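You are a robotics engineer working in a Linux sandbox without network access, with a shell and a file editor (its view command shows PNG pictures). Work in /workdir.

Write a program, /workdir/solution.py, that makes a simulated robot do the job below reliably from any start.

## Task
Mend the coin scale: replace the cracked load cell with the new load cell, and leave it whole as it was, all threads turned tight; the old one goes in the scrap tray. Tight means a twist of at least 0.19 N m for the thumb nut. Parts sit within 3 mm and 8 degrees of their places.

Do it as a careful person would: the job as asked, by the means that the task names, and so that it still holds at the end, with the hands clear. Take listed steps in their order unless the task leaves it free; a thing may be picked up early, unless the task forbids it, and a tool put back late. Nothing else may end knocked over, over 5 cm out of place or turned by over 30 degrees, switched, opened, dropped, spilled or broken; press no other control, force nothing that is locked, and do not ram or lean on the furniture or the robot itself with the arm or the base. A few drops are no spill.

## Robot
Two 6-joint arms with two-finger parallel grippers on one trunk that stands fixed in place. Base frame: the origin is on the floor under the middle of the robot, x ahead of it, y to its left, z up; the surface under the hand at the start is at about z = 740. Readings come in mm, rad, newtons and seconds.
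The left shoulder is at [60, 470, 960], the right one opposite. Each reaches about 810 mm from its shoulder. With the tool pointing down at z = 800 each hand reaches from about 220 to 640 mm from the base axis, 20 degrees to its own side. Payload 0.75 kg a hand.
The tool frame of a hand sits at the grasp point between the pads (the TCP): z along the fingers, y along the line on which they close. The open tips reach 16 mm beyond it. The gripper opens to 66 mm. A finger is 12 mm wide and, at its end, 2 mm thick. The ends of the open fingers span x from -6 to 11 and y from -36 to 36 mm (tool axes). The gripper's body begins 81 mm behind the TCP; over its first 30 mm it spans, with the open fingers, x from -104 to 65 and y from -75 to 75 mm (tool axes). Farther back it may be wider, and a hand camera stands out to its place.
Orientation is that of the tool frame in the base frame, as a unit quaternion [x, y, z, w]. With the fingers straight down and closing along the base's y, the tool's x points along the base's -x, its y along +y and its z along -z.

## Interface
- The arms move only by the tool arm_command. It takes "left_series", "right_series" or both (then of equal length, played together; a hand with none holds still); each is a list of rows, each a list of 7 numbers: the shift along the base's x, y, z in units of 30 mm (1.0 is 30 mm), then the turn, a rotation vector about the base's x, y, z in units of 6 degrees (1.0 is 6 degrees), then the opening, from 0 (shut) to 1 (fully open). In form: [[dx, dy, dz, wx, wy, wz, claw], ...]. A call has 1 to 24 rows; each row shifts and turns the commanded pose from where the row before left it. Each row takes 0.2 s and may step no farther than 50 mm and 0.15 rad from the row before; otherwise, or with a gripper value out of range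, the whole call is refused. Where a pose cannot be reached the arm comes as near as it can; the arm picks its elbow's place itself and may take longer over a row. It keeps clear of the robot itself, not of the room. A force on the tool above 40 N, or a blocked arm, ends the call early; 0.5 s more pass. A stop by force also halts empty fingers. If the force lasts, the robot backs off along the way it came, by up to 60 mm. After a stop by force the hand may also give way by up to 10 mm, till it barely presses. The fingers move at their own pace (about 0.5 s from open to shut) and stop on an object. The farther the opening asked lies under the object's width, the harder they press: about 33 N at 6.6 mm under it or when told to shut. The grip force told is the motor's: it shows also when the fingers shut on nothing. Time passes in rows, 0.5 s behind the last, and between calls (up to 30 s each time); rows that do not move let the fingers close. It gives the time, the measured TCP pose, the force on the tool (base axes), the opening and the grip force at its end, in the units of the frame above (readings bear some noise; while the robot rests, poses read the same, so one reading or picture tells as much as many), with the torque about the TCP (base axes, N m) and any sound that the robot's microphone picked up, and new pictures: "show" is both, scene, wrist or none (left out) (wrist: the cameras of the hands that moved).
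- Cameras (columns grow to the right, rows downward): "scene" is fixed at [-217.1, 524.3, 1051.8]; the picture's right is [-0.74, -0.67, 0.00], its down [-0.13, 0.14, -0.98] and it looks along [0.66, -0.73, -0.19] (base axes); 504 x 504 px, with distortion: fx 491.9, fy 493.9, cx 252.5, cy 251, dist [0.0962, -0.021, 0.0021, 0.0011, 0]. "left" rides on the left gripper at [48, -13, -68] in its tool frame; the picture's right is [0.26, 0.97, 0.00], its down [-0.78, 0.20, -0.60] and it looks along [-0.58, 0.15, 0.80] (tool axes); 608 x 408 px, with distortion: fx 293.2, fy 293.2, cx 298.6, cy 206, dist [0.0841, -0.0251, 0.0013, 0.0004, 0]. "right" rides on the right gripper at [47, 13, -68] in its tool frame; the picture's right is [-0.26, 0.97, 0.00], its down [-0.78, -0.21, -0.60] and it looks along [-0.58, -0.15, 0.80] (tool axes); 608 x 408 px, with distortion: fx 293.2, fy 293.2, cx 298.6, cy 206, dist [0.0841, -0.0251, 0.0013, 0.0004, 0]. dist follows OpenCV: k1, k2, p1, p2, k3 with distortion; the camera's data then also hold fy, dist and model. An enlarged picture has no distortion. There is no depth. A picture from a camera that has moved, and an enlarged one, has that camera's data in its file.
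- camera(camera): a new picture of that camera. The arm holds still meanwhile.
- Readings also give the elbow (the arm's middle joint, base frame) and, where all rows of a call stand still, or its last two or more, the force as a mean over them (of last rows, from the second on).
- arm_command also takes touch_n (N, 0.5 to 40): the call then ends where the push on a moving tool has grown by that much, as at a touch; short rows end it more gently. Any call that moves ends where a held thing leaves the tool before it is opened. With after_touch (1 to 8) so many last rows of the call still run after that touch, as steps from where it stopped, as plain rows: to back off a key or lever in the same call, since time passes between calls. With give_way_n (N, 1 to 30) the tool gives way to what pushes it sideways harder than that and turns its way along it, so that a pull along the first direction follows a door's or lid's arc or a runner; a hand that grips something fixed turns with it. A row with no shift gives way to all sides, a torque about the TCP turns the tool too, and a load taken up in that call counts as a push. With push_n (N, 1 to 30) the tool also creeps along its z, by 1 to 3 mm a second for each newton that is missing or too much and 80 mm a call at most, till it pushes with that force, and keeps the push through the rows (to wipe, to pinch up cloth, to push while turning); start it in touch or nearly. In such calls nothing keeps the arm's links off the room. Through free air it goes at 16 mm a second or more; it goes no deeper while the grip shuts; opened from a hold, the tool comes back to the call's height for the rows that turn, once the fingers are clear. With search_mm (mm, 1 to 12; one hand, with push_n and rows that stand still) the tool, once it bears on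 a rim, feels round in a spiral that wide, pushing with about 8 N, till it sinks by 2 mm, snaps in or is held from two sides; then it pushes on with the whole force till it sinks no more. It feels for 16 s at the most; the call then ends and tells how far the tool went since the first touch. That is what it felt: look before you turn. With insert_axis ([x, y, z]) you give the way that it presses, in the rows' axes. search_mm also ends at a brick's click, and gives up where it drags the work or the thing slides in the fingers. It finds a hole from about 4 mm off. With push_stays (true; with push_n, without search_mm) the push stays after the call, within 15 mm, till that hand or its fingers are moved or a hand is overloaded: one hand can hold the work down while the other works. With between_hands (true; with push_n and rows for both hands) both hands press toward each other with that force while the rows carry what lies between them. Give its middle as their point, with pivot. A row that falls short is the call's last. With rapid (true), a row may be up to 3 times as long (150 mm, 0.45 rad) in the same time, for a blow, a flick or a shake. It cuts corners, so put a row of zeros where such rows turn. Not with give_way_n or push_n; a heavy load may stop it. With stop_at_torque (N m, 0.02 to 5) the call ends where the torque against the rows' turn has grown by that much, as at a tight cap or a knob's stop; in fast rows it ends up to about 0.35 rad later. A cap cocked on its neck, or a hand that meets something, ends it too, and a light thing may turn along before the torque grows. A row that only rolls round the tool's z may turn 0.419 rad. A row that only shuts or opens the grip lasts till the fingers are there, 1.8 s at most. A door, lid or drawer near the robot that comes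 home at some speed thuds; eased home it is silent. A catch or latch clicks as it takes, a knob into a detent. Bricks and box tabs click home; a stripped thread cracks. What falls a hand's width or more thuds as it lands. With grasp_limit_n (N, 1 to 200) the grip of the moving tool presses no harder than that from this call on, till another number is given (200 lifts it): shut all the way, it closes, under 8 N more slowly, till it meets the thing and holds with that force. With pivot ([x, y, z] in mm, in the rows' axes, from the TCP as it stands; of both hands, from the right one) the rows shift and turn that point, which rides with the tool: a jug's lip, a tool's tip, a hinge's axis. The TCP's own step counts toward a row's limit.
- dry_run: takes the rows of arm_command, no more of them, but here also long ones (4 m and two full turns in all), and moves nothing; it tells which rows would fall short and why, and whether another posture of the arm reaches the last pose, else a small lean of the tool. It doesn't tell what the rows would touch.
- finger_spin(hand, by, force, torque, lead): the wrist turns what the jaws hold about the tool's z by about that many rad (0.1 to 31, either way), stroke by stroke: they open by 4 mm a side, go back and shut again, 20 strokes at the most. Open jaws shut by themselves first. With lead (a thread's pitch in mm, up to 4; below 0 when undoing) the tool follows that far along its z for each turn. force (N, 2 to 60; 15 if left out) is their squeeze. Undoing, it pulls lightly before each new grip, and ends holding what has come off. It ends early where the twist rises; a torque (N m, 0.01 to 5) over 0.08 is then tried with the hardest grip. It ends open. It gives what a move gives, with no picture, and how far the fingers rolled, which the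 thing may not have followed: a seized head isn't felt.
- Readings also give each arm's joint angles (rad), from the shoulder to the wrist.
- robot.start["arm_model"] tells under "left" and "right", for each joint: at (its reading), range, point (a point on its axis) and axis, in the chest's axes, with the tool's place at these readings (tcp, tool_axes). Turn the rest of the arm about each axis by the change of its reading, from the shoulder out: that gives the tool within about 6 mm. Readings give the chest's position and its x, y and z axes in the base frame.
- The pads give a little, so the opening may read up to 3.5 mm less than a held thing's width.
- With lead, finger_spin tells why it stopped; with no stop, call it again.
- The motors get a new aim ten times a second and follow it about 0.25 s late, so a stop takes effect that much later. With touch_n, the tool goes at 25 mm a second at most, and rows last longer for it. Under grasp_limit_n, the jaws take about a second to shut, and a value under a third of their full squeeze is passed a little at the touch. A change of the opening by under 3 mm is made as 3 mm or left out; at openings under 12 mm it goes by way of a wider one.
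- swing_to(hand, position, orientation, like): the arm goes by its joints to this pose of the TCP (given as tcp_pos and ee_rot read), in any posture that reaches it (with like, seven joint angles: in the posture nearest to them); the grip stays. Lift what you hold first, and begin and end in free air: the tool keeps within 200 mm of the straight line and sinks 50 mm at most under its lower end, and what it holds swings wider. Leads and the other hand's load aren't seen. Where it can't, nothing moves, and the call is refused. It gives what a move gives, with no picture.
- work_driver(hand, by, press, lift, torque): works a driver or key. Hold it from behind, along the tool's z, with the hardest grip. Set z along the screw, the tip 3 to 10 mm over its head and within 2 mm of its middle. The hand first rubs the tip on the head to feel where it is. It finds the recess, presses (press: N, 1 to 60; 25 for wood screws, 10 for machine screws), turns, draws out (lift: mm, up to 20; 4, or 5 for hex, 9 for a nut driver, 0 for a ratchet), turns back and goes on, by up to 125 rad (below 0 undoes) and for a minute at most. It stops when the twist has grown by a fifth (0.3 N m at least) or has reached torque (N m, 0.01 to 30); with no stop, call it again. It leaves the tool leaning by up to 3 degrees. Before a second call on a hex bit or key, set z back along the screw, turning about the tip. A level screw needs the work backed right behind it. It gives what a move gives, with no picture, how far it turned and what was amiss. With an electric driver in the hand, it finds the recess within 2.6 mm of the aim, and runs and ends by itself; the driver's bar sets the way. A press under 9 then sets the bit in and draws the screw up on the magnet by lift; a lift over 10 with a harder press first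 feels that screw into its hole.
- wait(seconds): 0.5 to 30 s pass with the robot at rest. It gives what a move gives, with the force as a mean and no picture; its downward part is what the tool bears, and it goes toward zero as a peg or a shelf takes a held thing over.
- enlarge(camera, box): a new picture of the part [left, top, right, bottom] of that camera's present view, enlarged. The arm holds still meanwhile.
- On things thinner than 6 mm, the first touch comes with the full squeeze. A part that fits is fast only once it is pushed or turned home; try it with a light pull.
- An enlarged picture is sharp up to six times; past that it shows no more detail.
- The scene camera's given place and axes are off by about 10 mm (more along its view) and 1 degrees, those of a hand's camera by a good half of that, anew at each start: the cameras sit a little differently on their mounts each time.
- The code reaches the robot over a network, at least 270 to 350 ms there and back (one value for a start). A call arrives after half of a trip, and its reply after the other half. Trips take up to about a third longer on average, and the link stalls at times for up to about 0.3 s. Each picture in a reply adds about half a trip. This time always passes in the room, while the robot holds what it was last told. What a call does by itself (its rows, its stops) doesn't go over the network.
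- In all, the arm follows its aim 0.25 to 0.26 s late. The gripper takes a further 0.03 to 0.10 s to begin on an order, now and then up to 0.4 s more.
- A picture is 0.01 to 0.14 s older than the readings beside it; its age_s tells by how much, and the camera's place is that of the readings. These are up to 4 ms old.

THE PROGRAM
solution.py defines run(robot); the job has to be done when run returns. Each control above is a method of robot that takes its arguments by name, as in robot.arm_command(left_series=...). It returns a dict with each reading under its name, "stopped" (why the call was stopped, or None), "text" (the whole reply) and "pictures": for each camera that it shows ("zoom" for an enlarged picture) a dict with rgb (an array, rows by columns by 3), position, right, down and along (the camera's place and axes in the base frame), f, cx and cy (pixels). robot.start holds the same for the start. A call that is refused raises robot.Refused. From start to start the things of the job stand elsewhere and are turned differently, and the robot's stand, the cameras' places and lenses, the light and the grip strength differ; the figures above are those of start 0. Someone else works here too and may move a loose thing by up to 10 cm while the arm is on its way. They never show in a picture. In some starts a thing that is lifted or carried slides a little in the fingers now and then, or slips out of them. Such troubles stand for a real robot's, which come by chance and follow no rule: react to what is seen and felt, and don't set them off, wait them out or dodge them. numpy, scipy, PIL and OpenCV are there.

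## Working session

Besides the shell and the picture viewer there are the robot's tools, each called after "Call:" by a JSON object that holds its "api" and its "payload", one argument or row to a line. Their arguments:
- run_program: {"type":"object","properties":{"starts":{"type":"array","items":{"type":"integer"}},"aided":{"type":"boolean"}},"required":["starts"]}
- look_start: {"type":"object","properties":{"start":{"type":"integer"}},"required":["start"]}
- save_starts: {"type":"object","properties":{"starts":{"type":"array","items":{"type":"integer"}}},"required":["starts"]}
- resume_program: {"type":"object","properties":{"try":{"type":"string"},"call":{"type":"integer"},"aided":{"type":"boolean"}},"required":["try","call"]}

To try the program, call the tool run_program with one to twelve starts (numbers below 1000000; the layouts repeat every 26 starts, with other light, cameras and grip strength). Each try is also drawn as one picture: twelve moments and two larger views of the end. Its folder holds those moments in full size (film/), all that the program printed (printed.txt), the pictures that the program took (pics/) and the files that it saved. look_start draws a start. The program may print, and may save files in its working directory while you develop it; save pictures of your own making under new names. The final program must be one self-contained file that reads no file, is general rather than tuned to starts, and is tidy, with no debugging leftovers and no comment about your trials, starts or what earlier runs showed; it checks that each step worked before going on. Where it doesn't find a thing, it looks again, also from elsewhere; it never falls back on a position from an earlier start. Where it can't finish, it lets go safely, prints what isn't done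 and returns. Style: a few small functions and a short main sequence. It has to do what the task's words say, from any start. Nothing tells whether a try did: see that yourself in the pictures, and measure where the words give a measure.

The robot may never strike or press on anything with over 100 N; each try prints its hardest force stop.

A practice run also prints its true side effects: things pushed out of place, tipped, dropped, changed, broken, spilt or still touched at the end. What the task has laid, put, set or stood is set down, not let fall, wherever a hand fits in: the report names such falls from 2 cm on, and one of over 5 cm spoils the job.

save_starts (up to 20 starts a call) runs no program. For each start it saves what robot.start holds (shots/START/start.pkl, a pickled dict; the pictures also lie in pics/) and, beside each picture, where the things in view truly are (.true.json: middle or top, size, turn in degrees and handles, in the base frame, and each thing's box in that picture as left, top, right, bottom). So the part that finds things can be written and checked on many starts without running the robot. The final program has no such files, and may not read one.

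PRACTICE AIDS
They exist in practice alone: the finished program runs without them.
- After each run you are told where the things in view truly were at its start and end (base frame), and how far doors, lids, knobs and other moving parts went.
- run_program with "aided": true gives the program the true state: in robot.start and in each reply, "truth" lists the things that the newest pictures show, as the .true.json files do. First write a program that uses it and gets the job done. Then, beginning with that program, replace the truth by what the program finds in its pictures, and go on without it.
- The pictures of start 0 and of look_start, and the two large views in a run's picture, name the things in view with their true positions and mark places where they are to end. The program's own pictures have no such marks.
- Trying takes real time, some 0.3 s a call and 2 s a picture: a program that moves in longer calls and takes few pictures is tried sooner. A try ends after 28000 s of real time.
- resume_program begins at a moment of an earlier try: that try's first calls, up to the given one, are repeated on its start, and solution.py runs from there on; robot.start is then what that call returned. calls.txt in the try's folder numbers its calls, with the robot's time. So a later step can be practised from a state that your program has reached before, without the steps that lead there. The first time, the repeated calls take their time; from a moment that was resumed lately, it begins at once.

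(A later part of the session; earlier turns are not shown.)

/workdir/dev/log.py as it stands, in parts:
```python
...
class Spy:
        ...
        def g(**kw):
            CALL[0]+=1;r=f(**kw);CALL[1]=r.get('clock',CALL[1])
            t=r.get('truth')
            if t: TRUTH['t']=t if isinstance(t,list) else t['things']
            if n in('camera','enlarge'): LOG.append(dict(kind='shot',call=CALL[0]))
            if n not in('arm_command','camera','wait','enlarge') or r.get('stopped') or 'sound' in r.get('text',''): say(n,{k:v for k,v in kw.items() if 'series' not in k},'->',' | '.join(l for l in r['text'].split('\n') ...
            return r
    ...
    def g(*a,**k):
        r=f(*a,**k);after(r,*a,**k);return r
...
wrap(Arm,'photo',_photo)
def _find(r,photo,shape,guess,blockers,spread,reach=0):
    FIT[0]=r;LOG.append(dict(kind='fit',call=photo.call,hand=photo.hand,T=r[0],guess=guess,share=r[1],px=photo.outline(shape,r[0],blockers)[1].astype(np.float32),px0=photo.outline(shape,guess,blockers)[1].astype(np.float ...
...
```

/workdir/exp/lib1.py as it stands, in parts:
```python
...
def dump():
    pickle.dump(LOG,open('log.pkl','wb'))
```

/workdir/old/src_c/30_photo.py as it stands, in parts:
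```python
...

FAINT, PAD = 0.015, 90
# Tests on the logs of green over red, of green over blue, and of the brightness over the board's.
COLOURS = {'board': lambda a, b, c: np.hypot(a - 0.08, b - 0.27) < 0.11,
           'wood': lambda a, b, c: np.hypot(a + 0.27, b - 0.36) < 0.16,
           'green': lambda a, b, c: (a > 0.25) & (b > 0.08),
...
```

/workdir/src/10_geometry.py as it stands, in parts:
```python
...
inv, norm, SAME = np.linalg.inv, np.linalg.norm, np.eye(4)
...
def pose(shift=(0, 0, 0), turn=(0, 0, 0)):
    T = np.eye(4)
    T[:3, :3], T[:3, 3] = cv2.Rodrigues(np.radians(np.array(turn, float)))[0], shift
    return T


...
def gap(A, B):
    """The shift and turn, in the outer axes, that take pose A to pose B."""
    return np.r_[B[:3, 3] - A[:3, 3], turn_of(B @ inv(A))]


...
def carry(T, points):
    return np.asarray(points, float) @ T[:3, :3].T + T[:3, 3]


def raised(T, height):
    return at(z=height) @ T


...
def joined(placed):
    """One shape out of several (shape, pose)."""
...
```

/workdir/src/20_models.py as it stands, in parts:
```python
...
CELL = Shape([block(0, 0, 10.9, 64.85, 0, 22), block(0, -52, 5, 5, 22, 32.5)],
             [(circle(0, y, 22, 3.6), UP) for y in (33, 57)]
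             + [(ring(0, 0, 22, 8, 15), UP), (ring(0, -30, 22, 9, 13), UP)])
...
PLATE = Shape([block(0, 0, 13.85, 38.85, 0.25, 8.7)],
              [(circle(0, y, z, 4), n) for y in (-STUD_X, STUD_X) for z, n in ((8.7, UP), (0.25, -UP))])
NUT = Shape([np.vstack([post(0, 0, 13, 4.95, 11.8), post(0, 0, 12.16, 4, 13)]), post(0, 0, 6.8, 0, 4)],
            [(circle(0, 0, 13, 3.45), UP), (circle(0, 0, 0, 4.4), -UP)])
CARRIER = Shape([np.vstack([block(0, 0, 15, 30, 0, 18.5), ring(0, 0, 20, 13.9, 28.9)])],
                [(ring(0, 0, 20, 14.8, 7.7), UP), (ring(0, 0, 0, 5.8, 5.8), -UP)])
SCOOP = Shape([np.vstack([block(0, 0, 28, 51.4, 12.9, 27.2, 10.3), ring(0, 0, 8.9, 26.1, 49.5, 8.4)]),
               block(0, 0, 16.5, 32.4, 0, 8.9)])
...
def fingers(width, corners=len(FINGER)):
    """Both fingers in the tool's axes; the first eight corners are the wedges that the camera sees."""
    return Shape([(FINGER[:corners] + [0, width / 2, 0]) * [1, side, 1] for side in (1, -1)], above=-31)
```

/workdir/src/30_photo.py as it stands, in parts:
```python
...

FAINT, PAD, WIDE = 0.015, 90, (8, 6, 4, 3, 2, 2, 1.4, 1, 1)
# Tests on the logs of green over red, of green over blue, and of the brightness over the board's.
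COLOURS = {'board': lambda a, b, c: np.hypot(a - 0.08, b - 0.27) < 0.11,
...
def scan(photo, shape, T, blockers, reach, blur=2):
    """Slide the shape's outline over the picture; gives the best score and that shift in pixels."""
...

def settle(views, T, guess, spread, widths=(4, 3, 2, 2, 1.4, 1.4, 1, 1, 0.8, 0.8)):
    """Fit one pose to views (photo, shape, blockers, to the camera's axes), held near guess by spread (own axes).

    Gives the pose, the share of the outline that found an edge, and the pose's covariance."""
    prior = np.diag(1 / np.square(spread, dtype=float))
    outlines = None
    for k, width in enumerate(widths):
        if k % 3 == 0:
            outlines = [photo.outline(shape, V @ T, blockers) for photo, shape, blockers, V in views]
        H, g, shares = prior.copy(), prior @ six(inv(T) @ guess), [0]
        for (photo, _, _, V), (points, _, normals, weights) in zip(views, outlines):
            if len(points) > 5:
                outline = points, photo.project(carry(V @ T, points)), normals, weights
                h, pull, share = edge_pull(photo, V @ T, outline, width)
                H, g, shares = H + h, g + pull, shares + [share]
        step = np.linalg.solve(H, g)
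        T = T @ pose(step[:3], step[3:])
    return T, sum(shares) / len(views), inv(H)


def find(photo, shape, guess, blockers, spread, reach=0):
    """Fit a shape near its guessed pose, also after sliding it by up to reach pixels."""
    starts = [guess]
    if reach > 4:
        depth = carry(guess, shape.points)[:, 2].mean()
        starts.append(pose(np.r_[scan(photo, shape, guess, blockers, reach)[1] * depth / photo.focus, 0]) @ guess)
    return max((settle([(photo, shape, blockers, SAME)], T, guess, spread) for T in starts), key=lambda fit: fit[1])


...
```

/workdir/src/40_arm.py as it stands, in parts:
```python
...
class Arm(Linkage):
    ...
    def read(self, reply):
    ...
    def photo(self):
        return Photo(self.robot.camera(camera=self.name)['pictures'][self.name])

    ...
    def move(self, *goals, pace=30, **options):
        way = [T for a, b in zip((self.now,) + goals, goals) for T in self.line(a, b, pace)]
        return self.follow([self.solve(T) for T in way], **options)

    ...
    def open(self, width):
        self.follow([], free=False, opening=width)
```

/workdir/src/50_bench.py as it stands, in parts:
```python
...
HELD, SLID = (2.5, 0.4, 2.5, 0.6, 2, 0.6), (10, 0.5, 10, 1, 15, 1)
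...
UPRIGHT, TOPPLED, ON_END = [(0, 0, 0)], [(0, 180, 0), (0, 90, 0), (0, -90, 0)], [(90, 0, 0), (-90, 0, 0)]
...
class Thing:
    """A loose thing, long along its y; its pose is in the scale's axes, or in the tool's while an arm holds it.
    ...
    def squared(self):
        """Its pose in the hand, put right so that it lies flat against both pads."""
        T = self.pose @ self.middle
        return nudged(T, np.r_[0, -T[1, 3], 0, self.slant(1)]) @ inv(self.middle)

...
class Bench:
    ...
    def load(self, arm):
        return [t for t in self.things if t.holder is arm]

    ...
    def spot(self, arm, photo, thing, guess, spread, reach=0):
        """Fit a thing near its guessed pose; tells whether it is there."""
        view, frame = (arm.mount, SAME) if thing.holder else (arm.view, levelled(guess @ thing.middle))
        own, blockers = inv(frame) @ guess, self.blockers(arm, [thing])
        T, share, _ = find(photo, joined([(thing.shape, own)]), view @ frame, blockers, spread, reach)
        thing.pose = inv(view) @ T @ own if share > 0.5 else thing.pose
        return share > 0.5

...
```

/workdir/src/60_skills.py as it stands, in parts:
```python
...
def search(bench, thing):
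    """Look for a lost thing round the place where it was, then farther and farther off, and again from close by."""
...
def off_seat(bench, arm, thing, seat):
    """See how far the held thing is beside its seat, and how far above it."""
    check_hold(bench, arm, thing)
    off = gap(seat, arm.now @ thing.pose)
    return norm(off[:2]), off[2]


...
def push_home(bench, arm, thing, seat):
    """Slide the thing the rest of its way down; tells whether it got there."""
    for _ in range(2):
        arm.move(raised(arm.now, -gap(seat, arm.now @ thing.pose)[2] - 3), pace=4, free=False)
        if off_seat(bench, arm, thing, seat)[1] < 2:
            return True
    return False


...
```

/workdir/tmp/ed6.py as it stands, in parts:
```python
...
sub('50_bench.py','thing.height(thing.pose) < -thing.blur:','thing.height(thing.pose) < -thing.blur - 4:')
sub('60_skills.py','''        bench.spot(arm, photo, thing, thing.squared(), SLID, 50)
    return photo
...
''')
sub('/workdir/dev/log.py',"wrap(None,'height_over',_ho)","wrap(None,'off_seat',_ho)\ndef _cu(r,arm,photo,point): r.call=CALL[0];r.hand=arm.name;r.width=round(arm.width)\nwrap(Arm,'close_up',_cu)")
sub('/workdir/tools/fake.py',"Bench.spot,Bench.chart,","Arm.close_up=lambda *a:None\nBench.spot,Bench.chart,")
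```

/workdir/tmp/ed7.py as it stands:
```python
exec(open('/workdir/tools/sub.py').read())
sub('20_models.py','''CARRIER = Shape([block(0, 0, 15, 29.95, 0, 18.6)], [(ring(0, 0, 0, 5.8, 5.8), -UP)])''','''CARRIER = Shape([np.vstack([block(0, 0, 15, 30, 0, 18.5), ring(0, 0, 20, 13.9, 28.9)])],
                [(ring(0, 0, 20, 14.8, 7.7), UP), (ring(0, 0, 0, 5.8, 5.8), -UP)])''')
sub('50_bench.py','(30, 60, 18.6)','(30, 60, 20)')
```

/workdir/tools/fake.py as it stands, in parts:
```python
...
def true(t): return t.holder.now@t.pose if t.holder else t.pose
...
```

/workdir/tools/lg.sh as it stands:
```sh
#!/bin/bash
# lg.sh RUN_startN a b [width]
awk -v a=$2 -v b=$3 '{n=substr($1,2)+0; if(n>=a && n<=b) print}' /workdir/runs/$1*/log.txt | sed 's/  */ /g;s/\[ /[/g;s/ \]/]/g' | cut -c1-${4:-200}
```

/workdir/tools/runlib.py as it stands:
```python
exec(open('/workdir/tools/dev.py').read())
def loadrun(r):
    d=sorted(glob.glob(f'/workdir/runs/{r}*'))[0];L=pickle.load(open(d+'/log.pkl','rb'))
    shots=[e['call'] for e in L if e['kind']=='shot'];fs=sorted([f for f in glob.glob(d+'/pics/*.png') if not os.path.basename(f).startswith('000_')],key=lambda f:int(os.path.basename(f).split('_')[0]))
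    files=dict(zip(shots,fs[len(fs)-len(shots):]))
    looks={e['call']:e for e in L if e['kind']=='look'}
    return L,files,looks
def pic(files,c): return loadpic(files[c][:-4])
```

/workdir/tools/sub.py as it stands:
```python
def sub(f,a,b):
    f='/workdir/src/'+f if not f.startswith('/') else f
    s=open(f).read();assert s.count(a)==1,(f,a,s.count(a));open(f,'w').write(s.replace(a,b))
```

```bash
cd /workdir && cat > tmp/hf.py <<'E'
exec(open('/workdir/tools/runlib.py').read())
import sys
class R: pass
def things():
    b=Bench.__new__(Bench)
    cell = CELL, (22, 130, 22), UPRIGHT
    return {'cracked load cell':Thing('c','red',*cell),'new load cell':Thing('c','red',*cell),'clamp plate':Thing('p','blue',PLATE,(28,78,9),UPRIGHT),'scoop carrier':Thing('c','grey',CARRIER,(30,60,20),UPRIGHT),'coin scoop':Thing('s','grey',SCOOP,(56,103,27.2),UPRIGHT),'thumb nut':Thing('n','brass',NUT,(26,26,13),UPRIGHT)}
TH=things()
NARROW=(1.4,1,1,0.8,0.8,0.8)
def fit(ph,shape,g,bl,var):
    f=find(ph,shape,g,bl,HELD,12)
    if var==0: return f
    n=settle([(ph,shape,bl,SAME)],g,g,HELD,NARROW)
    return n if n[1]+(0,0,0.02,0.04)[var]>f[1] else f
out=[]
for r in sys.argv[1:]:
    L,files,looks=loadrun(r);ep=None;eps=[]
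    for c in sorted(looks):
        e=looks[c];h=[(i,t) for i,t in enumerate(e['things']) if t[2]==e['hand']]
        if not h or h[0][1][0]=='thumb nut': ep=None;continue
        if ep is None or ep[0]!=h[0][0]: ep=(h[0][0],h[0][1][0],h[0][1][1],[]);eps.append(ep)
        ep[3].append(c)
    for i,name,P0,calls in eps:
        t=TH[name];P=[P0]*4
        for k,c in enumerate(calls):
            ph=pic(files,c);M=looks[c]['mount'];bl=[(fingers(round(looks[c]['width'])),M,1.0)]
            row=[]
            for v in range(4):
                t.pose=P[v];g=t.squared();T,sh,_=fit(ph,joined([(t.shape,g)]),M,bl,v)
                new=inv(M)@T@g;row.append((sh,gap(P[v],new),new));P[v]=new
            out.append((r,name,k,c,row))
pickle.dump(out,open('/workdir/tmp/hf_%s.pkl'%sys.argv[1][-2:],'wb'))
E
export OMP_NUM_THREADS=1; (python3 tmp/hf.py 027_start{64,65,66,67,68,69} & python3 tmp/hf.py 027_start{70,71,72,73,74,75}; wait); cat > tmp/hf2.py <<'E'
import pickle,numpy as np
np.set_printoptions(suppress=True,precision=2,linewidth=200)
o=pickle.load(open('/workdir/tmp/hf_64.pkl','rb'))+pickle.load(open('/workdir/tmp/hf_70.pkl','rb'))
for name in sorted({x[1] for x in o}):
    print(name)
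    for v in range(4):
        s=[x[4][v] for x in o if x[1]==name and x[2]>0];g=np.array([a[1] for a in s])
        print('  ',v,len(s),'share %.3f'%np.mean([a[0] for a in s]),'rms',np.sqrt((g**2).mean(0)),'big',((np.linalg.norm(g[:,:3],axis=1)>1.2)|(np.linalg.norm(g[:,3:],axis=1)>2)).sum())
for x in o:
    a,b=x[4][0][2],x[4][2][2]
    if np.linalg.norm((a-b)[:3,3])>0.9: print(x[:4],['%.2f'%r[0] for r in x[4]],[(r[2]-a)[:3,3] for r in x[4][1:]])
E
python3 tmp/hf2.py | cut -c1-220 | head -70
```

```text
clamp plate
   0 90 share 0.744 rms [0.18 0.1  0.32 0.32 0.56 0.13] big 2
   1 90 share 0.745 rms [0.17 0.09 0.3  0.32 0.55 0.13] big 2
   2 90 share 0.743 rms [0.17 0.09 0.27 0.31 0.51 0.13] big 2
   3 90 share 0.743 rms [0.15 0.09 0.28 0.31 0.51 0.13] big 2
coin scoop
   0 104 share 0.745 rms [0.22 0.3  0.31 0.39 0.27 0.33] big 3
   1 104 share 0.750 rms [0.19 0.34 0.24 0.4  0.27 0.32] big 2
   2 104 share 0.746 rms [0.15 0.33 0.18 0.35 0.17 0.36] big 1
   3 104 share 0.741 rms [0.1  0.26 0.13 0.33 0.17 0.27] big 0
cracked load cell
   0 14 share 0.789 rms [0.29 0.21 0.25 0.47 0.32 0.1 ] big 0
   1 14 share 0.791 rms [0.27 0.32 0.23 0.76 0.31 0.14] big 1
   2 14 share 0.790 rms [0.25 0.31 0.22 0.75 0.28 0.14] big 1
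   3 14 share 0.791 rms [0.21 0.3  0.21 0.75 0.27 0.15] big 1
new load cell
   0 78 share 0.723 rms [0.19 0.48 0.27 1.13 0.29 0.38] big 7
   1 78 share 0.727 rms [0.2  0.41 0.27 0.99 0.29 0.22] big 7
   2 78 share 0.725 rms [0.18 0.27 0.24 0.64 0.27 0.2 ] big 5
   3 78 share 0.725 rms [0.16 0.14 0.21 0.36 0.25 0.17] big 2
scoop carrier
   0 158 share 0.680 rms [0.14 0.16 0.46 0.23 1.   0.31] big 13
   1 158 share 0.700 rms [0.11 0.09 0.12 0.24 0.22 0.1 ] big 0
   2 158 share 0.700 rms [0.09 0.09 0.11 0.24 0.18 0.1 ] big 0
   3 158 share 0.700 rms [0.15 0.09 0.12 0.24 0.32 0.1 ] big 1
('027_start64', 'clamp plate', 1, 159) ['0.70', '0.71', '0.71', '0.71'] [array([-0.5 ,  0.36,  1.13]), array([-0.5 ,  0.36,  1.13]), array([-0.5 ,  0.36,  1.13])]
('027_start65', 'new load cell', 1, 215) ['0.72', '0.73', '0.73', '0.73'] [array([ 0.21, -1.37, -0.25]), array([ 0.21, -1.37, -0.25]), array([ 0.22, -1.38, -0.26])]
('027_start66', 'new load cell', 1, 251) ['0.74', '0.74', '0.72', '0.73'] [array([0., 0., 0.]), array([ 0.45, -1.19, -0.76]), array([ 0.41, -1.19, -0.73])]
('027_start66', 'new load cell', 2, 253) ['0.73', '0.73', '0.73', '0.73'] [array([0., 0., 0.]), array([ 0.47, -1.21, -0.57]), array([ 0.47, -1.21, -0.57])]
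('027_start66', 'new load cell', 3, 254) ['0.74', '0.74', '0.74', '0.74'] [array([0., 0., 0.]), array([ 0.42, -1.18, -0.57]), array([ 0.42, -1.18, -0.57])]
('027_start66', 'new load cell', 4, 256) ['0.73', '0.73', '0.72', '0.72'] [array([0., 0., 0.]), array([ 0.37, -1.15, -0.58]), array([ 0.37, -1.15, -0.58])]
('027_start66', 'scoop carrier', 1, 503) ['0.68', '0.69', '0.69', '0.69'] [array([-0.84, -0.05,  0.49]), array([-0.84, -0.05,  0.49]), array([-0.84, -0.05,  0.49])]
('027_start66', 'scoop carrier', 2, 505) ['0.67', '0.68', '0.68', '0.68'] [array([-0.83, -0.07,  0.57]), array([-0.83, -0.07,  0.57]), array([-0.83, -0.07,  0.57])]
('027_start66', 'scoop carrier', 3, 510) ['0.68', '0.68', '0.68', '0.68'] [array([-0.01, -0.  ,  0.01]), array([-0.79, -0.06,  0.56]), array([-0.79, -0.06,  0.56])]
('027_start66', 'scoop carrier', 4, 515) ['0.65', '0.66', '0.68', '0.68'] [array([-0.04,  0.01,  0.06]), array([-0.78, -0.06,  0.54]), array([-0.78, -0.06,  0.54])]
('027_start66', 'scoop carrier', 5, 517) ['0.66', '0.66', '0.68', '0.68'] [array([-0.,  0.,  0.]), array([-1.03, -0.02,  0.79]), array([-1.03, -0.02,  0.79])]
('027_start66', 'scoop carrier', 6, 518) ['0.67', '0.67', '0.68', '0.68'] [array([-0.,  0.,  0.]), array([-1.02, -0.03,  0.79]), array([-1.02, -0.03,  0.79])]
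('027_start66', 'scoop carrier', 7, 520) ['0.65', '0.65', '0.67', '0.67'] [array([ 0., -0., -0.]), array([-0.77, -0.05,  0.53]), array([-0.77, -0.05,  0.53])]
('027_start66', 'scoop carrier', 8, 522) ['0.64', '0.66', '0.68', '0.68'] [array([ 0.76, -0.04,  0.66]), array([ 0.04, -0.11,  1.13]), array([ 0.04, -0.11,  1.13])]
('027_start66', 'coin scoop', 2, 536) ['0.71', '0.65', '0.64', '0.64'] [array([-1.19,  0.7 ,  0.58]), array([-1.47,  0.12,  1.47]), array([-1.47,  0.12,  1.47])]
('027_start66', 'coin scoop', 3, 537) ['0.73', '0.73', '0.67', '0.64'] [array([-0.05, -0.05, -0.02]), array([-1.14,  0.79,  0.48]), array([-1.53,  0.14,  1.42])]
('027_start66', 'coin scoop', 5, 541) ['0.70', '0.71', '0.74', '0.65'] [array([-0.02, -1.  ,  0.53]), array([-0.29, -1.14,  0.52]), array([-1.55, -0.9 ,  2.05])]
('027_start67', 'new load cell', 3, 226) ['0.74', '0.75', '0.74', '0.74'] [array([-0.07,  0.3 ,  0.11]), array([ 0.57, -0.21, -0.72]), array([ 0.57, -0.21, -0.72])]
('027_start67', 'new load cell', 4, 227) ['0.74', '0.74', '0.74', '0.74'] [array([-0.  ,  0.01,  0.  ]), array([ 0.57, -0.2 , -0.73]), array([ 0.57, -0.2 , -0.73])]
('027_start67', 'new load cell', 6, 231) ['0.74', '0.75', '0.74', '0.74'] [array([ 0.57, -0.29, -0.72]), array([ 0.57, -0.29, -0.74]), array([ 0.57, -0.29, -0.74])]
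('027_start67', 'coin scoop', 1, 472) ['0.74', '0.74', '0.74', '0.74'] [array([-0.54, -0.72,  1.09]), array([-0.54, -0.72,  1.09]), array([-0.04, -0.71,  0.3 ])]
('027_start67', 'coin scoop', 2, 474) ['0.76', '0.76', '0.75', '0.76'] [array([-0.02, -0.  ,  0.03]), array([-0.7 , -0.45,  1.22]), array([-0.22, -0.25,  0.49])]
('027_start67', 'coin scoop', 3, 479) ['0.75', '0.75', '0.76', '0.76'] [array([ 0.  ,  0.02, -0.01]), array([-0.64, -0.37,  1.06]), array([-0.33, -0.41,  0.63])]
('027_start67', 'coin scoop', 4, 484) ['0.75', '0.75', '0.77', '0.76'] [array([ 0.01,  0.  , -0.01]), array([-0.53, -0.49,  0.94]), array([-0.34, -0.73,  0.62])]
('027_start67', 'coin scoop', 5, 486) ['0.75', '0.75', '0.77', '0.76'] [array([ 0.07, -0.38, -0.15]), array([-0.58, -0.54,  1.01]), array([-0.53, -0.54,  0.93])]
('027_start67', 'coin scoop', 6, 487) ['0.75', '0.75', '0.77', '0.77'] [array([ 0.02, -0.01, -0.03]), array([-0.58, -0.47,  1.04]), array([-0.58, -0.47,  1.03])]
('027_start67', 'coin scoop', 7, 489) ['0.77', '0.77', '0.78', '0.78'] [array([ 0.,  0., -0.]), array([-0.69, -0.54,  1.24]), array([-0.69, -0.54,  1.24])]
('027_start67', 'coin scoop', 8, 491) ['0.77', '0.77', '0.77', '0.77'] [array([-0.  , -0.21, -0.02]), array([-0.55, -0.09,  1.01]), array([-0.55, -0.09,  1.01])]
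('027_start69', 'scoop carrier', 0, 63) ['0.59', '0.64', '0.64', '0.64'] [array([ 0.02, -0.34,  1.47]), array([ 0.02, -0.34,  1.47]), array([ 0.02, -0.34,  1.47])]
('027_start69', 'new load cell', 2, 300) ['0.70', '0.70', '0.70', '0.70'] [array([ 0.14,  1.35, -0.15]), array([ 0.14,  1.36, -0.15]), array([ 0.14,  1.36, -0.15])]
('027_start69', 'scoop carrier', 1, 608) ['0.62', '0.65', '0.65', '0.65'] [array([ 0.1 , -0.35,  1.13]), array([ 0.1 , -0.35,  1.13]), array([ 0.1 , -0.35,  1.13])]
('027_start69', 'scoop carrier', 2, 610) ['0.62', '0.65', '0.65', '0.65'] [array([ 0.23, -0.2 ,  1.12]), array([ 0.23, -0.2 ,  1.12]), array([ 0.23, -0.2 ,  1.12])]
('027_start69', 'scoop carrier', 3, 611) ['0.64', '0.66', '0.66', '0.66'] [array([ 0.25, -0.23,  1.11]), array([ 0.25, -0.23,  1.11]), array([ 0.25, -0.23,  1.11])]
('027_start69', 'scoop carrier', 5, 615) ['0.70', '0.72', '0.72', '0.72'] [array([-0.06, -0.69,  1.88]), array([-0.06, -0.69,  1.88]), array([-0.06, -0.69,  1.88])]
('027_start69', 'scoop carrier', 6, 617) ['0.69', '0.72', '0.72', '0.72'] [array([-0.08, -0.71,  1.88]), array([-0.08, -0.71,  1.88]), array([-0.08, -0.71,  1.88])]
('027_start69', 'scoop carrier', 7, 619) ['0.60', '0.65', '0.65', '0.65'] [array([-0.12, -0.66,  2.17]), array([-0.12, -0.66,  2.17]), array([-0.12, -0.66,  2.17])]
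('027_start69', 'scoop carrier', 8, 621) ['0.62', '0.68', '0.68', '0.68'] [array([-0.19, -0.34,  1.75]), array([-0.19, -0.34,  1.75]), array([-0.19, -0.34,  1.75])]
('027_start69', 'scoop carrier', 9, 623) ['0.64', '0.68', '0.68', '0.68'] [array([ 0.12, -0.21,  1.49]), array([ 0.12, -0.21,  1.49]), array([ 0.12, -0.21,  1.49])]
('027_start69', 'scoop carrier', 10, 628) ['0.62', '0.67', '0.67', '0.67'] [array([ 0.07, -0.33,  1.41]), array([ 0.07, -0.33,  1.41]), array([ 0.07, -0.33,  1.41])]
('027_start69', 'scoop carrier', 11, 629) ['0.63', '0.68', '0.68', '0.68'] [array([ 0.1 , -0.33,  1.29]), array([ 0.1 , -0.33,  1.29]), array([ 0.1 , -0.33,  1.29])]
('027_start69', 'scoop carrier', 12, 631) ['0.69', '0.72', '0.72', '0.72'] [array([-0.04, -0.55,  1.58]), array([-0.04, -0.55,  1.58]), array([-0.04, -0.55,  1.58])]
('027_start69', 'scoop carrier', 13, 633) ['0.70', '0.73', '0.73', '0.73'] [array([-0.09, -0.81,  2.1 ]), array([-0.09, -0.81,  2.1 ]), array([-0.09, -0.81,  2.1 ])]
('027_start69', 'scoop carrier', 14, 635) ['0.70', '0.72', '0.72', '0.72'] [array([-0.06, -0.82,  2.09]), array([-0.06, -0.82,  2.09]), array([-0.06, -0.82,  2.09])]
('027_start69', 'scoop carrier', 15, 637) ['0.63', '0.69', '0.69', '0.69'] [array([-0.07, -0.53,  1.72]), array([-0.07, -0.53,  1.72]), array([-0.07, -0.53,  1.72])]
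('027_start69', 'scoop carrier', 16, 639) ['0.62', '0.69', '0.69', '0.69'] [array([ 0.03, -0.18,  1.47]), array([ 0.03, -0.18,  1.47]), array([ 0.03, -0.18,  1.47])]
```

```bash
cd /workdir && python3 - <<'E'
exec(open('tools/sub.py').read())
sub('30_photo.py',"FAINT, PAD, WIDE = 0.015, 90, (8, 6, 4, 3, 2, 2, 1.4, 1, 1)\n",
"""FAINT, PAD = 0.015, 90
# How far from the outline edges are sought, round by round (pixels).
WIDE, MIDDLING, NARROW = (8, 6, 4, 3, 2, 2, 1.4, 1, 1), (4, 3, 2, 2, 1.4, 1.4, 1, 1, 0.8, 0.8), (1.4, 1, 1, 0.8, 0.8, 0.8)
""")
sub('30_photo.py',"def settle(views, T, guess, spread, widths=(4, 3, 2, 2, 1.4, 1.4, 1, 1, 0.8, 0.8)):","def settle(views, T, guess, spread, widths):")
sub('30_photo.py','''def find(photo, shape, guess, blockers, spread, reach=0):
    """Fit a shape near its guessed pose, also after sliding it by up to reach pixels."""
    starts = [guess]
    if reach > 4:
        depth = carry(guess, shape.points)[:, 2].mean()
        starts.append(pose(np.r_[scan(photo, shape, guess, blockers, reach)[1] * depth / photo.focus, 0]) @ guess)
    return max((settle([(photo, shape, blockers, SAME)], T, guess, spread) for T in starts), key=lambda fit: fit[1])
''','''def find(photo, shape, guess, blockers, spread, reach=0, still=False):
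    """Fit a shape near its guessed pose, also after sliding it by up to reach pixels.

    One that should have stayed still is fitted to the very nearest edges too."""
    views, starts = [(photo, shape, blockers, SAME)], [(guess, MIDDLING)] + [(guess, NARROW)] * still
    if reach > 4:
        shift = scan(photo, shape, guess, blockers, reach)[1] * carry(guess, shape.points)[:, 2].mean() / photo.focus
        starts.append((pose(np.r_[shift, 0]) @ guess, MIDDLING))
    return max((settle(views, T, guess, spread, widths) for T, widths in starts), key=lambda fit: fit[1])
''')
sub('50_bench.py',"view @ frame, blockers, spread, reach)","view @ frame, blockers, spread, reach, spread is HELD)")
sub('60_skills.py','''    for _ in range(2):
        arm.move(raised(arm.now, -gap(seat, arm.now @ thing.pose)[2] - 3), pace=4, free=False)
        if off_seat(bench, arm, thing, seat)[1] < 2:''','''    for near in (2, 3.3):
        arm.move(raised(arm.now, -gap(seat, arm.now @ thing.pose)[2] - 3), pace=4, free=False)
        if off_seat(bench, arm, thing, seat)[1] < near:''')
s=open('dev/log.py').read().replace("def _find(r,photo,shape,guess,blockers,spread,reach=0):","def _find(r,photo,shape,guess,blockers,spread,reach=0,still=False):");open('dev/log.py','w').write(s)
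E
grep -n "settle(" src/*.py tools/fake.py | cut -c1-170; for s in 64 68 72 74; do echo == $s; grep -h "stop_at_torque" runs/027_start$s/log.txt | grep "move" | tail -5 | sed 's/.*bend/bend/' | cut -c1-190; done
```

```text
src/30_photo.py:136:def settle(views, T, guess, spread, widths):
src/30_photo.py:164:    return max((settle(views, T, guess, spread, widths) for T, widths in starts), key=lambda fit: fit[1])
src/30_photo.py:206:    return sorted((settle([(photo, shape, blockers, SAME)], T, T, spread, WIDE) for T in best), key=lambda fit: -fit[1])
src/50_bench.py:215:    F = settle([(photo, shape, blockers, view) for photo, blockers, view in sights], frame, frame, spread, WIDE)[0]
src/50_bench.py:218:        T, share, _ = settle([(photo, thing.shape, blockers, SAME)], view @ P, view @ P, [0.7] * 6, (3, 2, 1.4, 1, 1))
src/50_bench.py:261:        fits.append(settle(views, T, told, (6, 6, 6, 0.5, 0.5, 0.5), WIDE))
== 64
bend 0.98 F [-7.3  6.6  3.1] M [-0.03 -0.26  0.07] w 24.2 {'stop_at_torque': 0.27} 
bend 1.01 F [-0.4  1.9 -0.3] M [-0.26  0.11 -0.15] w 24.8 {'stop_at_torque': 0.15} stopped in row 12 (left hand): the torque grew by the amount asked; the commanded pose is now the measured 
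bend 0.71 F [ 1.7 -0.8  2. ] M [0.07 0.4  0.32] w 24.2 {'stop_at_torque': 0.27} 
bend 0.71 F [ 1.1 -0.4  1. ] M [ 0.14  0.   -0.3 ] w 24.2 {'stop_at_torque': 0.27} stopped in row 10 (left hand): the torque grew by the amount asked; the commanded pose is now the measured 
bend 1.01 F [-0.7  1.2 -1.6] M [-0.12 -0.03 -0.21] w 24.2 {'stop_at_torque': 0.27} stopped in row 3 (left hand): the torque grew by the amount asked; the commanded pose is now the measured o
== 68
bend 0.71 F [-6.9  7.6  2.8] M [-0.03 -0.14  0.17] w 24.2 {'stop_at_torque': 0.27} 
bend 0.72 F [ 4.4 -3.5  1.1] M [ 0.02  0.13 -0.14] w 24.4 {'stop_at_torque': 0.15} stopped in row 4 (left hand): the torque grew by the amount asked; the commanded pose is now the measured o
bend 0.65 F [-7.9  5.9  0.2] M [ 0.1  -0.06  0.14] w 24.4 {'stop_at_torque': 0.27} 
bend 0.72 F [ 5.3 -3.7  4.3] M [ 0.01  0.08 -0.3 ] w 24.2 {'stop_at_torque': 0.27} stopped in row 22 (left hand): the torque grew by the amount asked; the commanded pose is now the measured 
bend 0.75 F [ 3.3 -3.9  1.6] M [ 0.03  0.09 -0.28] w 24.2 {'stop_at_torque': 0.27} stopped in row 3 (left hand): the torque grew by the amount asked; the commanded pose is now the measured o
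== 72
bend 0.81 F [-7.3  7.9  1. ] M [-0.09 -0.11  0.09] w 24.0 {'stop_at_torque': 0.27} 
bend 0.82 F [ 0.4 -2.   0.6] M [ 0.04  0.14 -0.16] w 24.9 {'stop_at_torque': 0.15} stopped in row 7 (left hand): the torque grew by the amount asked; the commanded pose is now the measured o
bend 0.56 F [-10.6   7.9   1.4] M [-0.04 -0.2   0.25] w 24.6 {'stop_at_torque': 0.27} 
bend 0.90 F [-1.   1.6  0.3] M [-0.12  0.06 -0.23] w 24.3 {'stop_at_torque': 0.27} stopped in row 9 (left hand): the torque grew by the amount asked; the commanded pose is now the measured o
bend 0.76 F [-4.5  5.9 -0.1] M [-0.1  -0.01 -0.28] w 24.3 {'stop_at_torque': 0.27} stopped in row 5 (left hand): the torque grew by the amount asked; the commanded pose is now the measured o
== 74
bend 1.22 F [-5.2  4.7  3.5] M [ 0.04 -0.17  0.07] w 24.8 {'stop_at_torque': 0.27} 
bend 1.23 F [-5.4  2.5  0.2] M [-0.12 -0.34  0.12] w 24.5 {'stop_at_torque': 0.15} 
bend 1.23 F [ 1.1 -1.4  0.5] M [-0.01  0.07 -0.22] w 24.8 {'stop_at_torque': 0.15} stopped in row 7 (left hand): the torque grew by the amount asked; the commanded pose is now the measured o
bend 0.98 F [ 0.2 -0.1 -0.4] M [-0.03 -0.06 -0.35] w 24.1 {'stop_at_torque': 0.27} stopped in row 22 (left hand): the torque grew by the amount asked; the commanded pose is now the measured 
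bend 1.24 F [ 1.2 -2.   1.4] M [ 0.05  0.06 -0.25] w 24.1 {'stop_at_torque': 0.27} stopped in row 4 (left hand): the torque grew by the amount asked; the commanded pose is now the measured o
```

```bash
cd /workdir && cat > tmp/tq.py <<'E'
import re,glob,numpy as np
np.set_printoptions(suppress=True,precision=2,linewidth=200)
rows=[]
for f in sorted(glob.glob('/workdir/runs/02[0-7]_*/log.txt')):
    L=open(f).read().split('\n')
    for i,l in enumerate(L):
        m=re.search(r'\] move (\w+) (\d+) to.*M \[(.*?)\] w ([\d.]+) (\{.*\})? ?(.*)',l)
        if m and i+1<len(L) and 'SWING' in L[i+1]:
            s=re.search(r'SWING (-?\d+) step (\d+) down',L[i+1])
            rows.append((f.split('/')[-2],l.split(']')[0],int(s[1]),int(s[2]),float(m[3].split()[2]),float(m[4]),m[5] or '',m[6]))
import collections
G=collections.defaultdict(list)
for r in rows:
    G[('cw' if r[2]<0 else 'ccw',r[3],'open' if r[5]>30 else 'shut',re.sub(r"'opening': [^,}]*","o",r[6]),'STOP' if r[7].strip() else '')].append(r[4])
for k in sorted(G): print(k,len(G[k]),np.percentile(G[k],[0,10,50,90,100]))
print([r[:5] for r in rows if r[2]<0 and not r[7].strip() and r[4]<-0.15 and r[5]<30])
E
python3 tmp/tq.py | cut -c1-900
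```

```text
('ccw', 5, 'shut', '{o}', '') 91 [-0.45 -0.34 -0.14 -0.06  0.  ]
('ccw', 8, 'shut', '', '') 16 [-0.36 -0.17 -0.11 -0.07 -0.07]
('ccw', 9, 'shut', '{o}', '') 814 [-0.49 -0.11 -0.08 -0.05  0.02]
('ccw', 12, 'open', '{o}', '') 422 [-0.12 -0.08 -0.05 -0.02  0.01]
('ccw', 24, 'open', '{o}', '') 193 [-0.12 -0.09 -0.06 -0.02  0.01]
('ccw', 24, 'shut', '{o}', '') 302 [-0.15 -0.11 -0.08 -0.05 -0.01]
('cw', 5, 'shut', "{'stop_at_torque': 0.15}", '') 10 [0.07 0.09 0.12 0.14 0.15]
('cw', 5, 'shut', "{'stop_at_torque': 0.15}", 'STOP') 25 [-0.36 -0.35 -0.22 -0.14 -0.1 ]
('cw', 5, 'shut', "{'stop_at_torque': 0.27}", '') 13 [0.14 0.15 0.24 0.33 0.49]
('cw', 5, 'shut', "{'stop_at_torque': 0.27}", 'STOP') 41 [-0.35 -0.3  -0.25 -0.19 -0.07]
('cw', 5, 'shut', "{'stop_at_torque': 0.3}", 'STOP') 15 [-0.3  -0.27 -0.23 -0.21 -0.18]
('cw', 8, 'shut', '', '') 69 [-0.08  0.04  0.07  0.11  0.14]
('cw', 9, 'shut', "{'stop_at_torque': 0.27}", '') 363 [0.01 0.05 0.08 0.12 0.24]
('cw', 9, 'shut', "{'stop_at_torque': 0.27}", 'STOP') 3 [-0.27 -0.26 -0.2  -0.17 -0.16]
('cw', 9, 'shut', "{'stop_at_torque': 0.3}", '') 55 [0.03 0.06 0.1  0.14 0.25]
('cw', 9, 'shut', "{'stop_at_torque': 0.3}", 'STOP') 1 [-0.31 -0.31 -0.31 -0.31 -0.31]
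('cw', 12, 'open', '{o}', '') 771 [-0.03  0.02  0.05  0.08  0.12]
('cw', 24, 'open', '{o}', '') 264 [-0.01  0.02  0.05  0.08  0.12]
('cw', 24, 'shut', "{'stop_at_torque': 0.27}", '') 96 [0.02 0.04 0.08 0.11 0.15]
('cw', 24, 'shut', "{'stop_at_torque': 0.3}", '') 25 [0.03 0.03 0.08 0.1  0.12]
[]
```

```bash
cd /workdir && ls -la exp runs | head -120 | cut -c30-120; grep -l "torque" exp/*.py
```

```text
6 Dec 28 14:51 .
6 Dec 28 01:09 ..
5 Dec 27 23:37 e1.py
8 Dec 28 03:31 e10.py
7 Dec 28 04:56 e11.py
2 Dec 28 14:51 e12.py
0 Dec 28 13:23 e13.py
2 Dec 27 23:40 e2.py
9 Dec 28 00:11 e3.py
1 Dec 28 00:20 e4.py
1 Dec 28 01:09 e5.py
3 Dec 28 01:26 e6.py
4 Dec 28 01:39 e7.py
2 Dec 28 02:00 e8.py
4 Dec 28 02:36 e9.py
5 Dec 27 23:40 kin.py
0 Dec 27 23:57 lib0.py
4 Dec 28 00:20 lib1.py



6 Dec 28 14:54 .
6 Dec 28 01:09 ..
6 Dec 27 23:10 002_start1
6 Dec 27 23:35 004_start0
6 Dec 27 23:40 005_start13
6 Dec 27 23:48 006_start13
6 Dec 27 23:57 007_start39
6 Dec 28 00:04 008_start39
6 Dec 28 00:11 009_start39
6 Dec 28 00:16 010_start39
6 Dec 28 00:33 011_start0
6 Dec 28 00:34 011_start3
6 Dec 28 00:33 011_start6
6 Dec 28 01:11 012_start13
6 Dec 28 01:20 013_start13
6 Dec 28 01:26 014_start13
6 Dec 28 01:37 015_start13
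6 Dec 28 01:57 016_start13
6 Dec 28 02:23 017_start13
6 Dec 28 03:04 018_start0
6 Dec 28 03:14 018_start13
6 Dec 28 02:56 018_start2
6 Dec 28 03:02 018_start6
6 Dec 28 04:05 019_start0
6 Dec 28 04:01 019_start1
6 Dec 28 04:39 019_start13
6 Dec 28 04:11 019_start14
6 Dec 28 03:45 019_start2
6 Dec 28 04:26 019_start22
6 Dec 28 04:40 019_start3
6 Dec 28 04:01 019_start6
6 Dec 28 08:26 020_start40
6 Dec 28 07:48 020_start41
6 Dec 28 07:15 020_start42
6 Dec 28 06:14 020_start43
6 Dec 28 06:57 020_start44
6 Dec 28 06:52 020_start45
6 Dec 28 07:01 020_start46
6 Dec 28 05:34 020_start47
6 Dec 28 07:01 020_start48
6 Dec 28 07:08 020_start49
6 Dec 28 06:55 020_start50
6 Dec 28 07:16 020_start51
6 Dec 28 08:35 021_start44
6 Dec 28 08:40 022_start44
6 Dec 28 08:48 023_start44
6 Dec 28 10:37 024_start41
6 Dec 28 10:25 024_start43
6 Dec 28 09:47 024_start44
6 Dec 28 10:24 024_start46
6 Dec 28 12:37 025_start52
6 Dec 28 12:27 025_start53
6 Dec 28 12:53 025_start54
6 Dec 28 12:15 025_start55
6 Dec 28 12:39 025_start56
6 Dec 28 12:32 025_start57
6 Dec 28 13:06 025_start58
6 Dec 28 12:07 025_start59
6 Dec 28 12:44 025_start60
6 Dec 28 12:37 025_start61
6 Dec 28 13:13 025_start62
6 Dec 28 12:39 025_start63
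6 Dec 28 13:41 026_start54
6 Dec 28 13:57 026_start55
6 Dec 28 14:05 026_start56
6 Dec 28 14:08 026_start60
6 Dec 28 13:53 026_start61
6 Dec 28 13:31 026_start63
6 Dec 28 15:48 027_start64
6 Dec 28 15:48 027_start65
6 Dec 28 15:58 027_start66
6 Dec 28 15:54 027_start67
6 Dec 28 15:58 027_start68
6 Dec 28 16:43 027_start69
6 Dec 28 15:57 027_start70
6 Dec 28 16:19 027_start71
6 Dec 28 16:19 027_start72
6 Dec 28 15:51 027_start73
6 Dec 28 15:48 027_start74
6 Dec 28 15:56 027_start75
exp/e7.py
```

```bash
cd /workdir && cat exp/e7.py | head -70; ls runs/015_start13 runs/027_start64; head -c 3500 runs/015_start13/printed.txt; head -5 runs/027_start64/calls.txt
```

```text
@harness
def run(robot):
    bench=Bench(robot)
    survey(bench)
    snapshot(bench,'surveyed')
    put_aside(bench,bench.scoop);snapshot(bench,'scoop')
    put_aside(bench,bench.carrier);snapshot(bench,'carrier')
    cv2.imwrite('free.png',bench.free.astype(np.uint8)*255)
    a=bench.arms[0];nut=bench.nuts[0]
    grip=at(0,0,20)@upright(0,0,0,-45)
    take(bench,a,nut,grip);snapshot(bench,'nut')
    bench.look(a)
    r=robot.finger_spin(hand='left',by=-12,force=25,lead=-1,torque=0.6);a.read(r);say(a.now[:3,3],a.width)
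    bench.look(a)
runs/015_start13:
calls.txt
film
film.png
log.pkl
log.txt
pics
printed.txt
solution.py

runs/027_start64:
calls.txt
film
film.png
log.pkl
log.txt
pics
printed.txt
solution.py
1 4.3 s arm_command
2 9.6 s arm_command
3 13.9 s arm_command
4 15.4 s arm_command
5 15.7 s camera
```

```bash
cd /workdir && tools/lg.sh 027_start64 356 388 230 | grep -v "scale left\|spot thumb"
```

```text
[356 710s] HEIGHT -0.03 True yaw 480.0
[356 710s] === snapshot s10
[356 710s] DONE 10 screw_on thumb nut
[356 710s] SPINNER left lean 0 span 320 middle 320
[356 710s] SPINNER left lean 0 span 320 middle 325
[357 714s] move left 10 to [-27.83 72.03 104.45] err [0.77 -0.44 0.16 -0.39 -0.08 0.19] bend 0.99 F [2.4 -3.2 -1.6] M [-0.07 0.01 0.06] w 41.2 
[358 714s] HEIGHT 0.79 True yaw None
[359 716s] move left 2 to [-28.01 71.96 94.48] err [0.66 -0.72 0.64 -0.03 -0.26 0.04] bend 1.00 F [-3.5 3.8 0.2] M [0.02 0.04 -0.03] w 41.2 
[360 716s] HEIGHT 0.56 True yaw None
[361 719s] move left 3 to [-27.99 71.99 79.07] err [-0.65 -0.63 -1.02 0.1 0.18 -0.38] bend 1.01 F [-5.4 5.7 0.3] M [0.05 0.01 0.02] w 41.2 
[362 720s] open left 0 -> 24.8 33.5 F [-4. 4. 0.6] M [0.05 -0.1 0.01] at [-28.43 71.89 78.42]
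[363 727s] arm_command {'stop_at_torque': 0.15} -> left joints allow a turn about the tool's z of: [2.967, -2.967] | stopped in row 12 (left hand): the torque grew by the amount asked; the commanded pose is now the measured one
[363 727s] move left 23 to [-27.89 71.87 78.01] err [-0.52 0.37 0.3 0.4 -0.2 55.09] bend 1.01 F [-0.4 1.9 -0.3] M [-0.26 0.11 -0.15] w 24.8 {'stop_at_torque': 0.15} stopped in row 12 (left hand): the torque grew by the amount aske
[363 727s] SWING -110 step 5 down 0.5 -> yaw 320.2 off [-0.41 0.24 -0.75 0.44 0.21 -0.]
[364 729s] move left 3 to [-28.46 72.18 99.27] err [0.18 -0.39 -1.14 0.03 0.17 0.41] bend 0.98 F [0.1 1.1 -3.] M [-0.07 -0.02 0.] w 37.8 {'opening': np.int64(38)} 
[365 729s] HEIGHT 0.10 True yaw 320.1544160256072
[365 729s] TIGHT -28.0 0.15 turned 55 height 0.10
[366 732s] move left 9 to [28.1 71.7 104.53] err [0.37 0.36 -0.76 0.14 0.06 0.64] bend 0.65 F [-9.5 6.7 0.1] M [-0.03 -0.04 -0.09] w 40.8 
[367 732s] HEIGHT 0.40 True yaw None
[368 735s] move left 2 to [27.99 72.01 94.13] err [0.8 0.03 0.89 -0.13 -0.27 0.03] bend 0.68 F [-6.8 5.1 0.2] M [0.01 0.05 0.06] w 40.8 
[369 735s] HEIGHT 0.35 True yaw None
[370 737s] move left 3 to [27.96 72.02 78.96] err [-0.04 -0.08 1.26 -0.3 -0.2 -0.01] bend 0.71 F [-5.6 6.3 -0.1] M [-0.05 -0.03 -0.07] w 40.8 
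[371 738s] open left 0 -> 24.3 32.8 F [0.2 0. 0.6] M [-0.08 0.07 -0.01] at [27.19 71.74 79.32]
[372 745s] move left 23 to [27.63 72.14 79.44] err [0.56 1.34 0.01 -0.05 -0.02 0.9] bend 0.71 F [1.7 -0.8 2.] M [0.07 0.4 0.32] w 24.2 {'stop_at_torque': 0.27} 
[372 745s] SWING -110 step 5 down 0.5 -> yaw 270.9 off [0.19 1.48 0.6 -0.12 -0.63 -0.]
[373 748s] move left 5 to [27.86 72.15 79.46] err [0.58 -0.81 0.38 -0.21 -0.15 -0.46] bend 0.71 F [6.3 -4.2 -0.3] M [0.05 0.04 -0.04] w 38.2 {'opening': np.int64(38)} 
[373 748s] SWING 109 step 24 down 0.0 -> yaw 379.5 off [0.44 -0.66 0.99 -0.63 -0.54 0.]
[374 748s] HEIGHT -0.33 True yaw 379.53771825947376
[375 750s] open left 0 -> 24.8 32.8 F [2.3 -2.6 0.6] M [0.23 0.14 0.] at [28.3 72.06 79.31]
[376 755s] arm_command {'stop_at_torque': 0.27} -> left joints allow a turn about the tool's z of: [3.316, -2.618] | stopped in row 10 (left hand): the torque grew by the amount asked; the commanded pose is now the measured one
[376 755s] move left 23 to [27.75 72.31 79.14] err [-0.03 0.09 0.57 -0.35 0.63 68.71] bend 0.71 F [1.1 -0.4 1.] M [0.14 0. -0.3] w 24.2 {'stop_at_torque': 0.27} stopped in row 10 (left hand): the torque grew by the amount asked; t
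[376 755s] SWING -110 step 5 down 0.5 -> yaw 338.7 off [-0.29 0.39 1.54 -0.38 -0.25 -0.]
[377 757s] move left 3 to [27.74 72.48 98.44] err [0.29 -0.56 -0.87 0.06 0.09 0.85] bend 0.68 F [-0.5 0.5 -3.8] M [0. -0.06 0.] w 38.1 {'opening': np.int64(38)} 
[378 757s] HEIGHT -0.09 True yaw 338.6636715998761
[378 757s] TIGHT 28.0 0.27 turned 151 height -0.09
[379 760s] move left 7 to [-27.99 71.82 104.79] err [-0.73 -0.36 0.24 0.01 -0.14 0.82] bend 1.00 F [6.6 -5.2 -0.9] M [0.02 0.08 -0.06] w 41.1 
[380 760s] HEIGHT 0.86 True yaw None
[381 762s] move left 2 to [-27.96 71.99 94.56] err [-0.35 1.34 -1.74 0.15 0.2 0.18] bend 1.01 F [-4.6 4.3 0.8] M [0.06 0.06 0.04] w 41.1 
[382 762s] HEIGHT 0.84 True yaw None
[383 764s] move left 2 to [-27.97 72.03 79.34] err [0.44 0.35 -0.59 0.07 0.17 -0.24] bend 1.01 F [-3.6 3.8 0.5] M [0.05 0.02 0.01] w 41.1 
[384 766s] open left 0 -> 24.7 33.4 F [0.5 -1.1 -0.2] M [-0.03 0.02 0.01] at [-26.52 72.16 78.45]
[385 767s] arm_command {'stop_at_torque': 0.27} -> left joints allow a turn about the tool's z of: [3.84, -2.269] | stopped in row 3 (left hand): the torque grew by the amount asked; the commanded pose is now the measured one
[385 767s] move left 23 to [-27.83 72.15 77.95] err [-0.03 -0.44 0.54 0.54 0.24 98.71] bend 1.01 F [-0.7 1.2 -1.6] M [-0.12 -0.03 -0.21] w 24.2 {'stop_at_torque': 0.27} stopped in row 3 (left hand): the torque grew by the amount a
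[385 767s] SWING -110 step 5 down 0.5 -> yaw 363.7 off [0.14 -0.29 -0.85 -0.12 0.32 -0.]
[386 769s] move left 3 to [-27.84 71.76 99.56] err [-0.89 0.28 -2.08 -0.18 0.09 0.76] bend 1.00 F [-0.8 -0.3 -2.8] M [-0.04 -0.02 -0.02] w 38.2 {'opening': np.int64(38)} 
[387 769s] HEIGHT 0.25 True yaw 363.7150887480812
[387 769s] TIGHT -28.0 0.27 turned 11 height 0.25
[387 769s] === snapshot s11
[387 769s] DONE 11 tighten thumb nut
[387 769s] ROUTE scoop carrier left tilts 23 24 up [-0. 0. 1.] [0. 0. 1.] grip at [-0. 4.88 23.69] x [-0. 0.91 -0.41] from [-3.1 160.8 -0.22 0.6 0.25 0.05] to [-0.2 -25. 50. 0. 0. -0.08] whole
```

```bash
cd /workdir && cat tools/build.py exp/e11.py; tail -8 dev/log.py | cut -c1-200; python3 - <<'E'
import json,glob
f=sorted(glob.glob('/workdir/shots/*/pics/*left*.true.json'))[0];print(open(f).read()[:900])
E
```

```text
"""build.py [exp.py] [run tag]  -> solution.py; without arguments the final program"""
import sys,glob,pickle,zlib,base64
parts=[open(f).read().strip('\n') for f in sorted(glob.glob('/workdir/src/*.py'))]
if len(sys.argv)>1:
    parts.append(open('/workdir/dev/log.py').read())
    if len(sys.argv)>2:
        L=pickle.load(open(sorted(glob.glob(f'/workdir/runs/{sys.argv[2]}*'))[0]+'/log.pkl','rb'))
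        e=[e for e in L if e['kind']=='snap' and e['tag']==sys.argv[3]][-1]
        parts.append('BLOB=%r'%base64.b64encode(zlib.compress(pickle.dumps(e['state']))));print('resume at call',e['call']);parts.insert(-2,parts.pop()+';TAG=%r'%sys.argv[3])
    parts.append(open(sys.argv[1]).read())
open('/workdir/solution.py','w').write('\n\n\n'.join(parts)+'\n')
compile(open('/workdir/solution.py').read(),'s','exec')
run=harness(run)
    STEP[0]+=1
    if STEP[0]<=SKIP[0]: return
    _attempt(bench,step,*things);snapshot(bench,'s%d'%STEP[0]);say('DONE',STEP[0],step.__name__,things[0].name)
def survey(bench):
    if BLOB:
        restore(bench,BLOB);SKIP[0]=int(TAG[1:])
        for a in bench.arms: a.read(a.robot.start)
    else: _survey(bench);snapshot(bench,'s0')
{"time_s": 0.0, "things": [{"name": "new load cell", "centre": [348.0, 222.0, 769.0], "size": [130.0, 22.0, 33.0], "yaw": -78.0, "tilt": 3, "foot_top_z": [749.0, 790.0], "box": [282, 124, 382, 146]}, {"name": "clamp plate", "centre": [458.0, 52.0, 803.0], "size": [28.0, 78.0, 9.0], "yaw": -90.0, "tilt": 0, "foot_top_z": [799.0, 808.0], "box": [179, 172, 204, 228]}, {"name": "scoop carrier", "centre": [458.0, -45.0, 809.0], "size": [60.0, 30.0, 20.0], "yaw": -90.0, "tilt": 0, "foot_top_z": [799.0, 819.0]}, {"name": "coin scoop", "centre": [458.0, -45.0, 825.0], "size": [104.0, 57.0, 27.0], "yaw": -90.0, "tilt": 0, "foot_top_z": [812.0, 839.0], "box": [37, 177, 149, 229]}, {"name": "thumb nut", "centre": [430.0, 52.0, 814.0], "size": [26.0, 26.0, 13.0], "yaw": -90.0, "tilt": 0, "foot_top_z": [808.0, 821.0], "box": [177, 177, 200, 197]}, {"name": "thumb nut", "centre": [486.0, 52.0, 814.0],
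```

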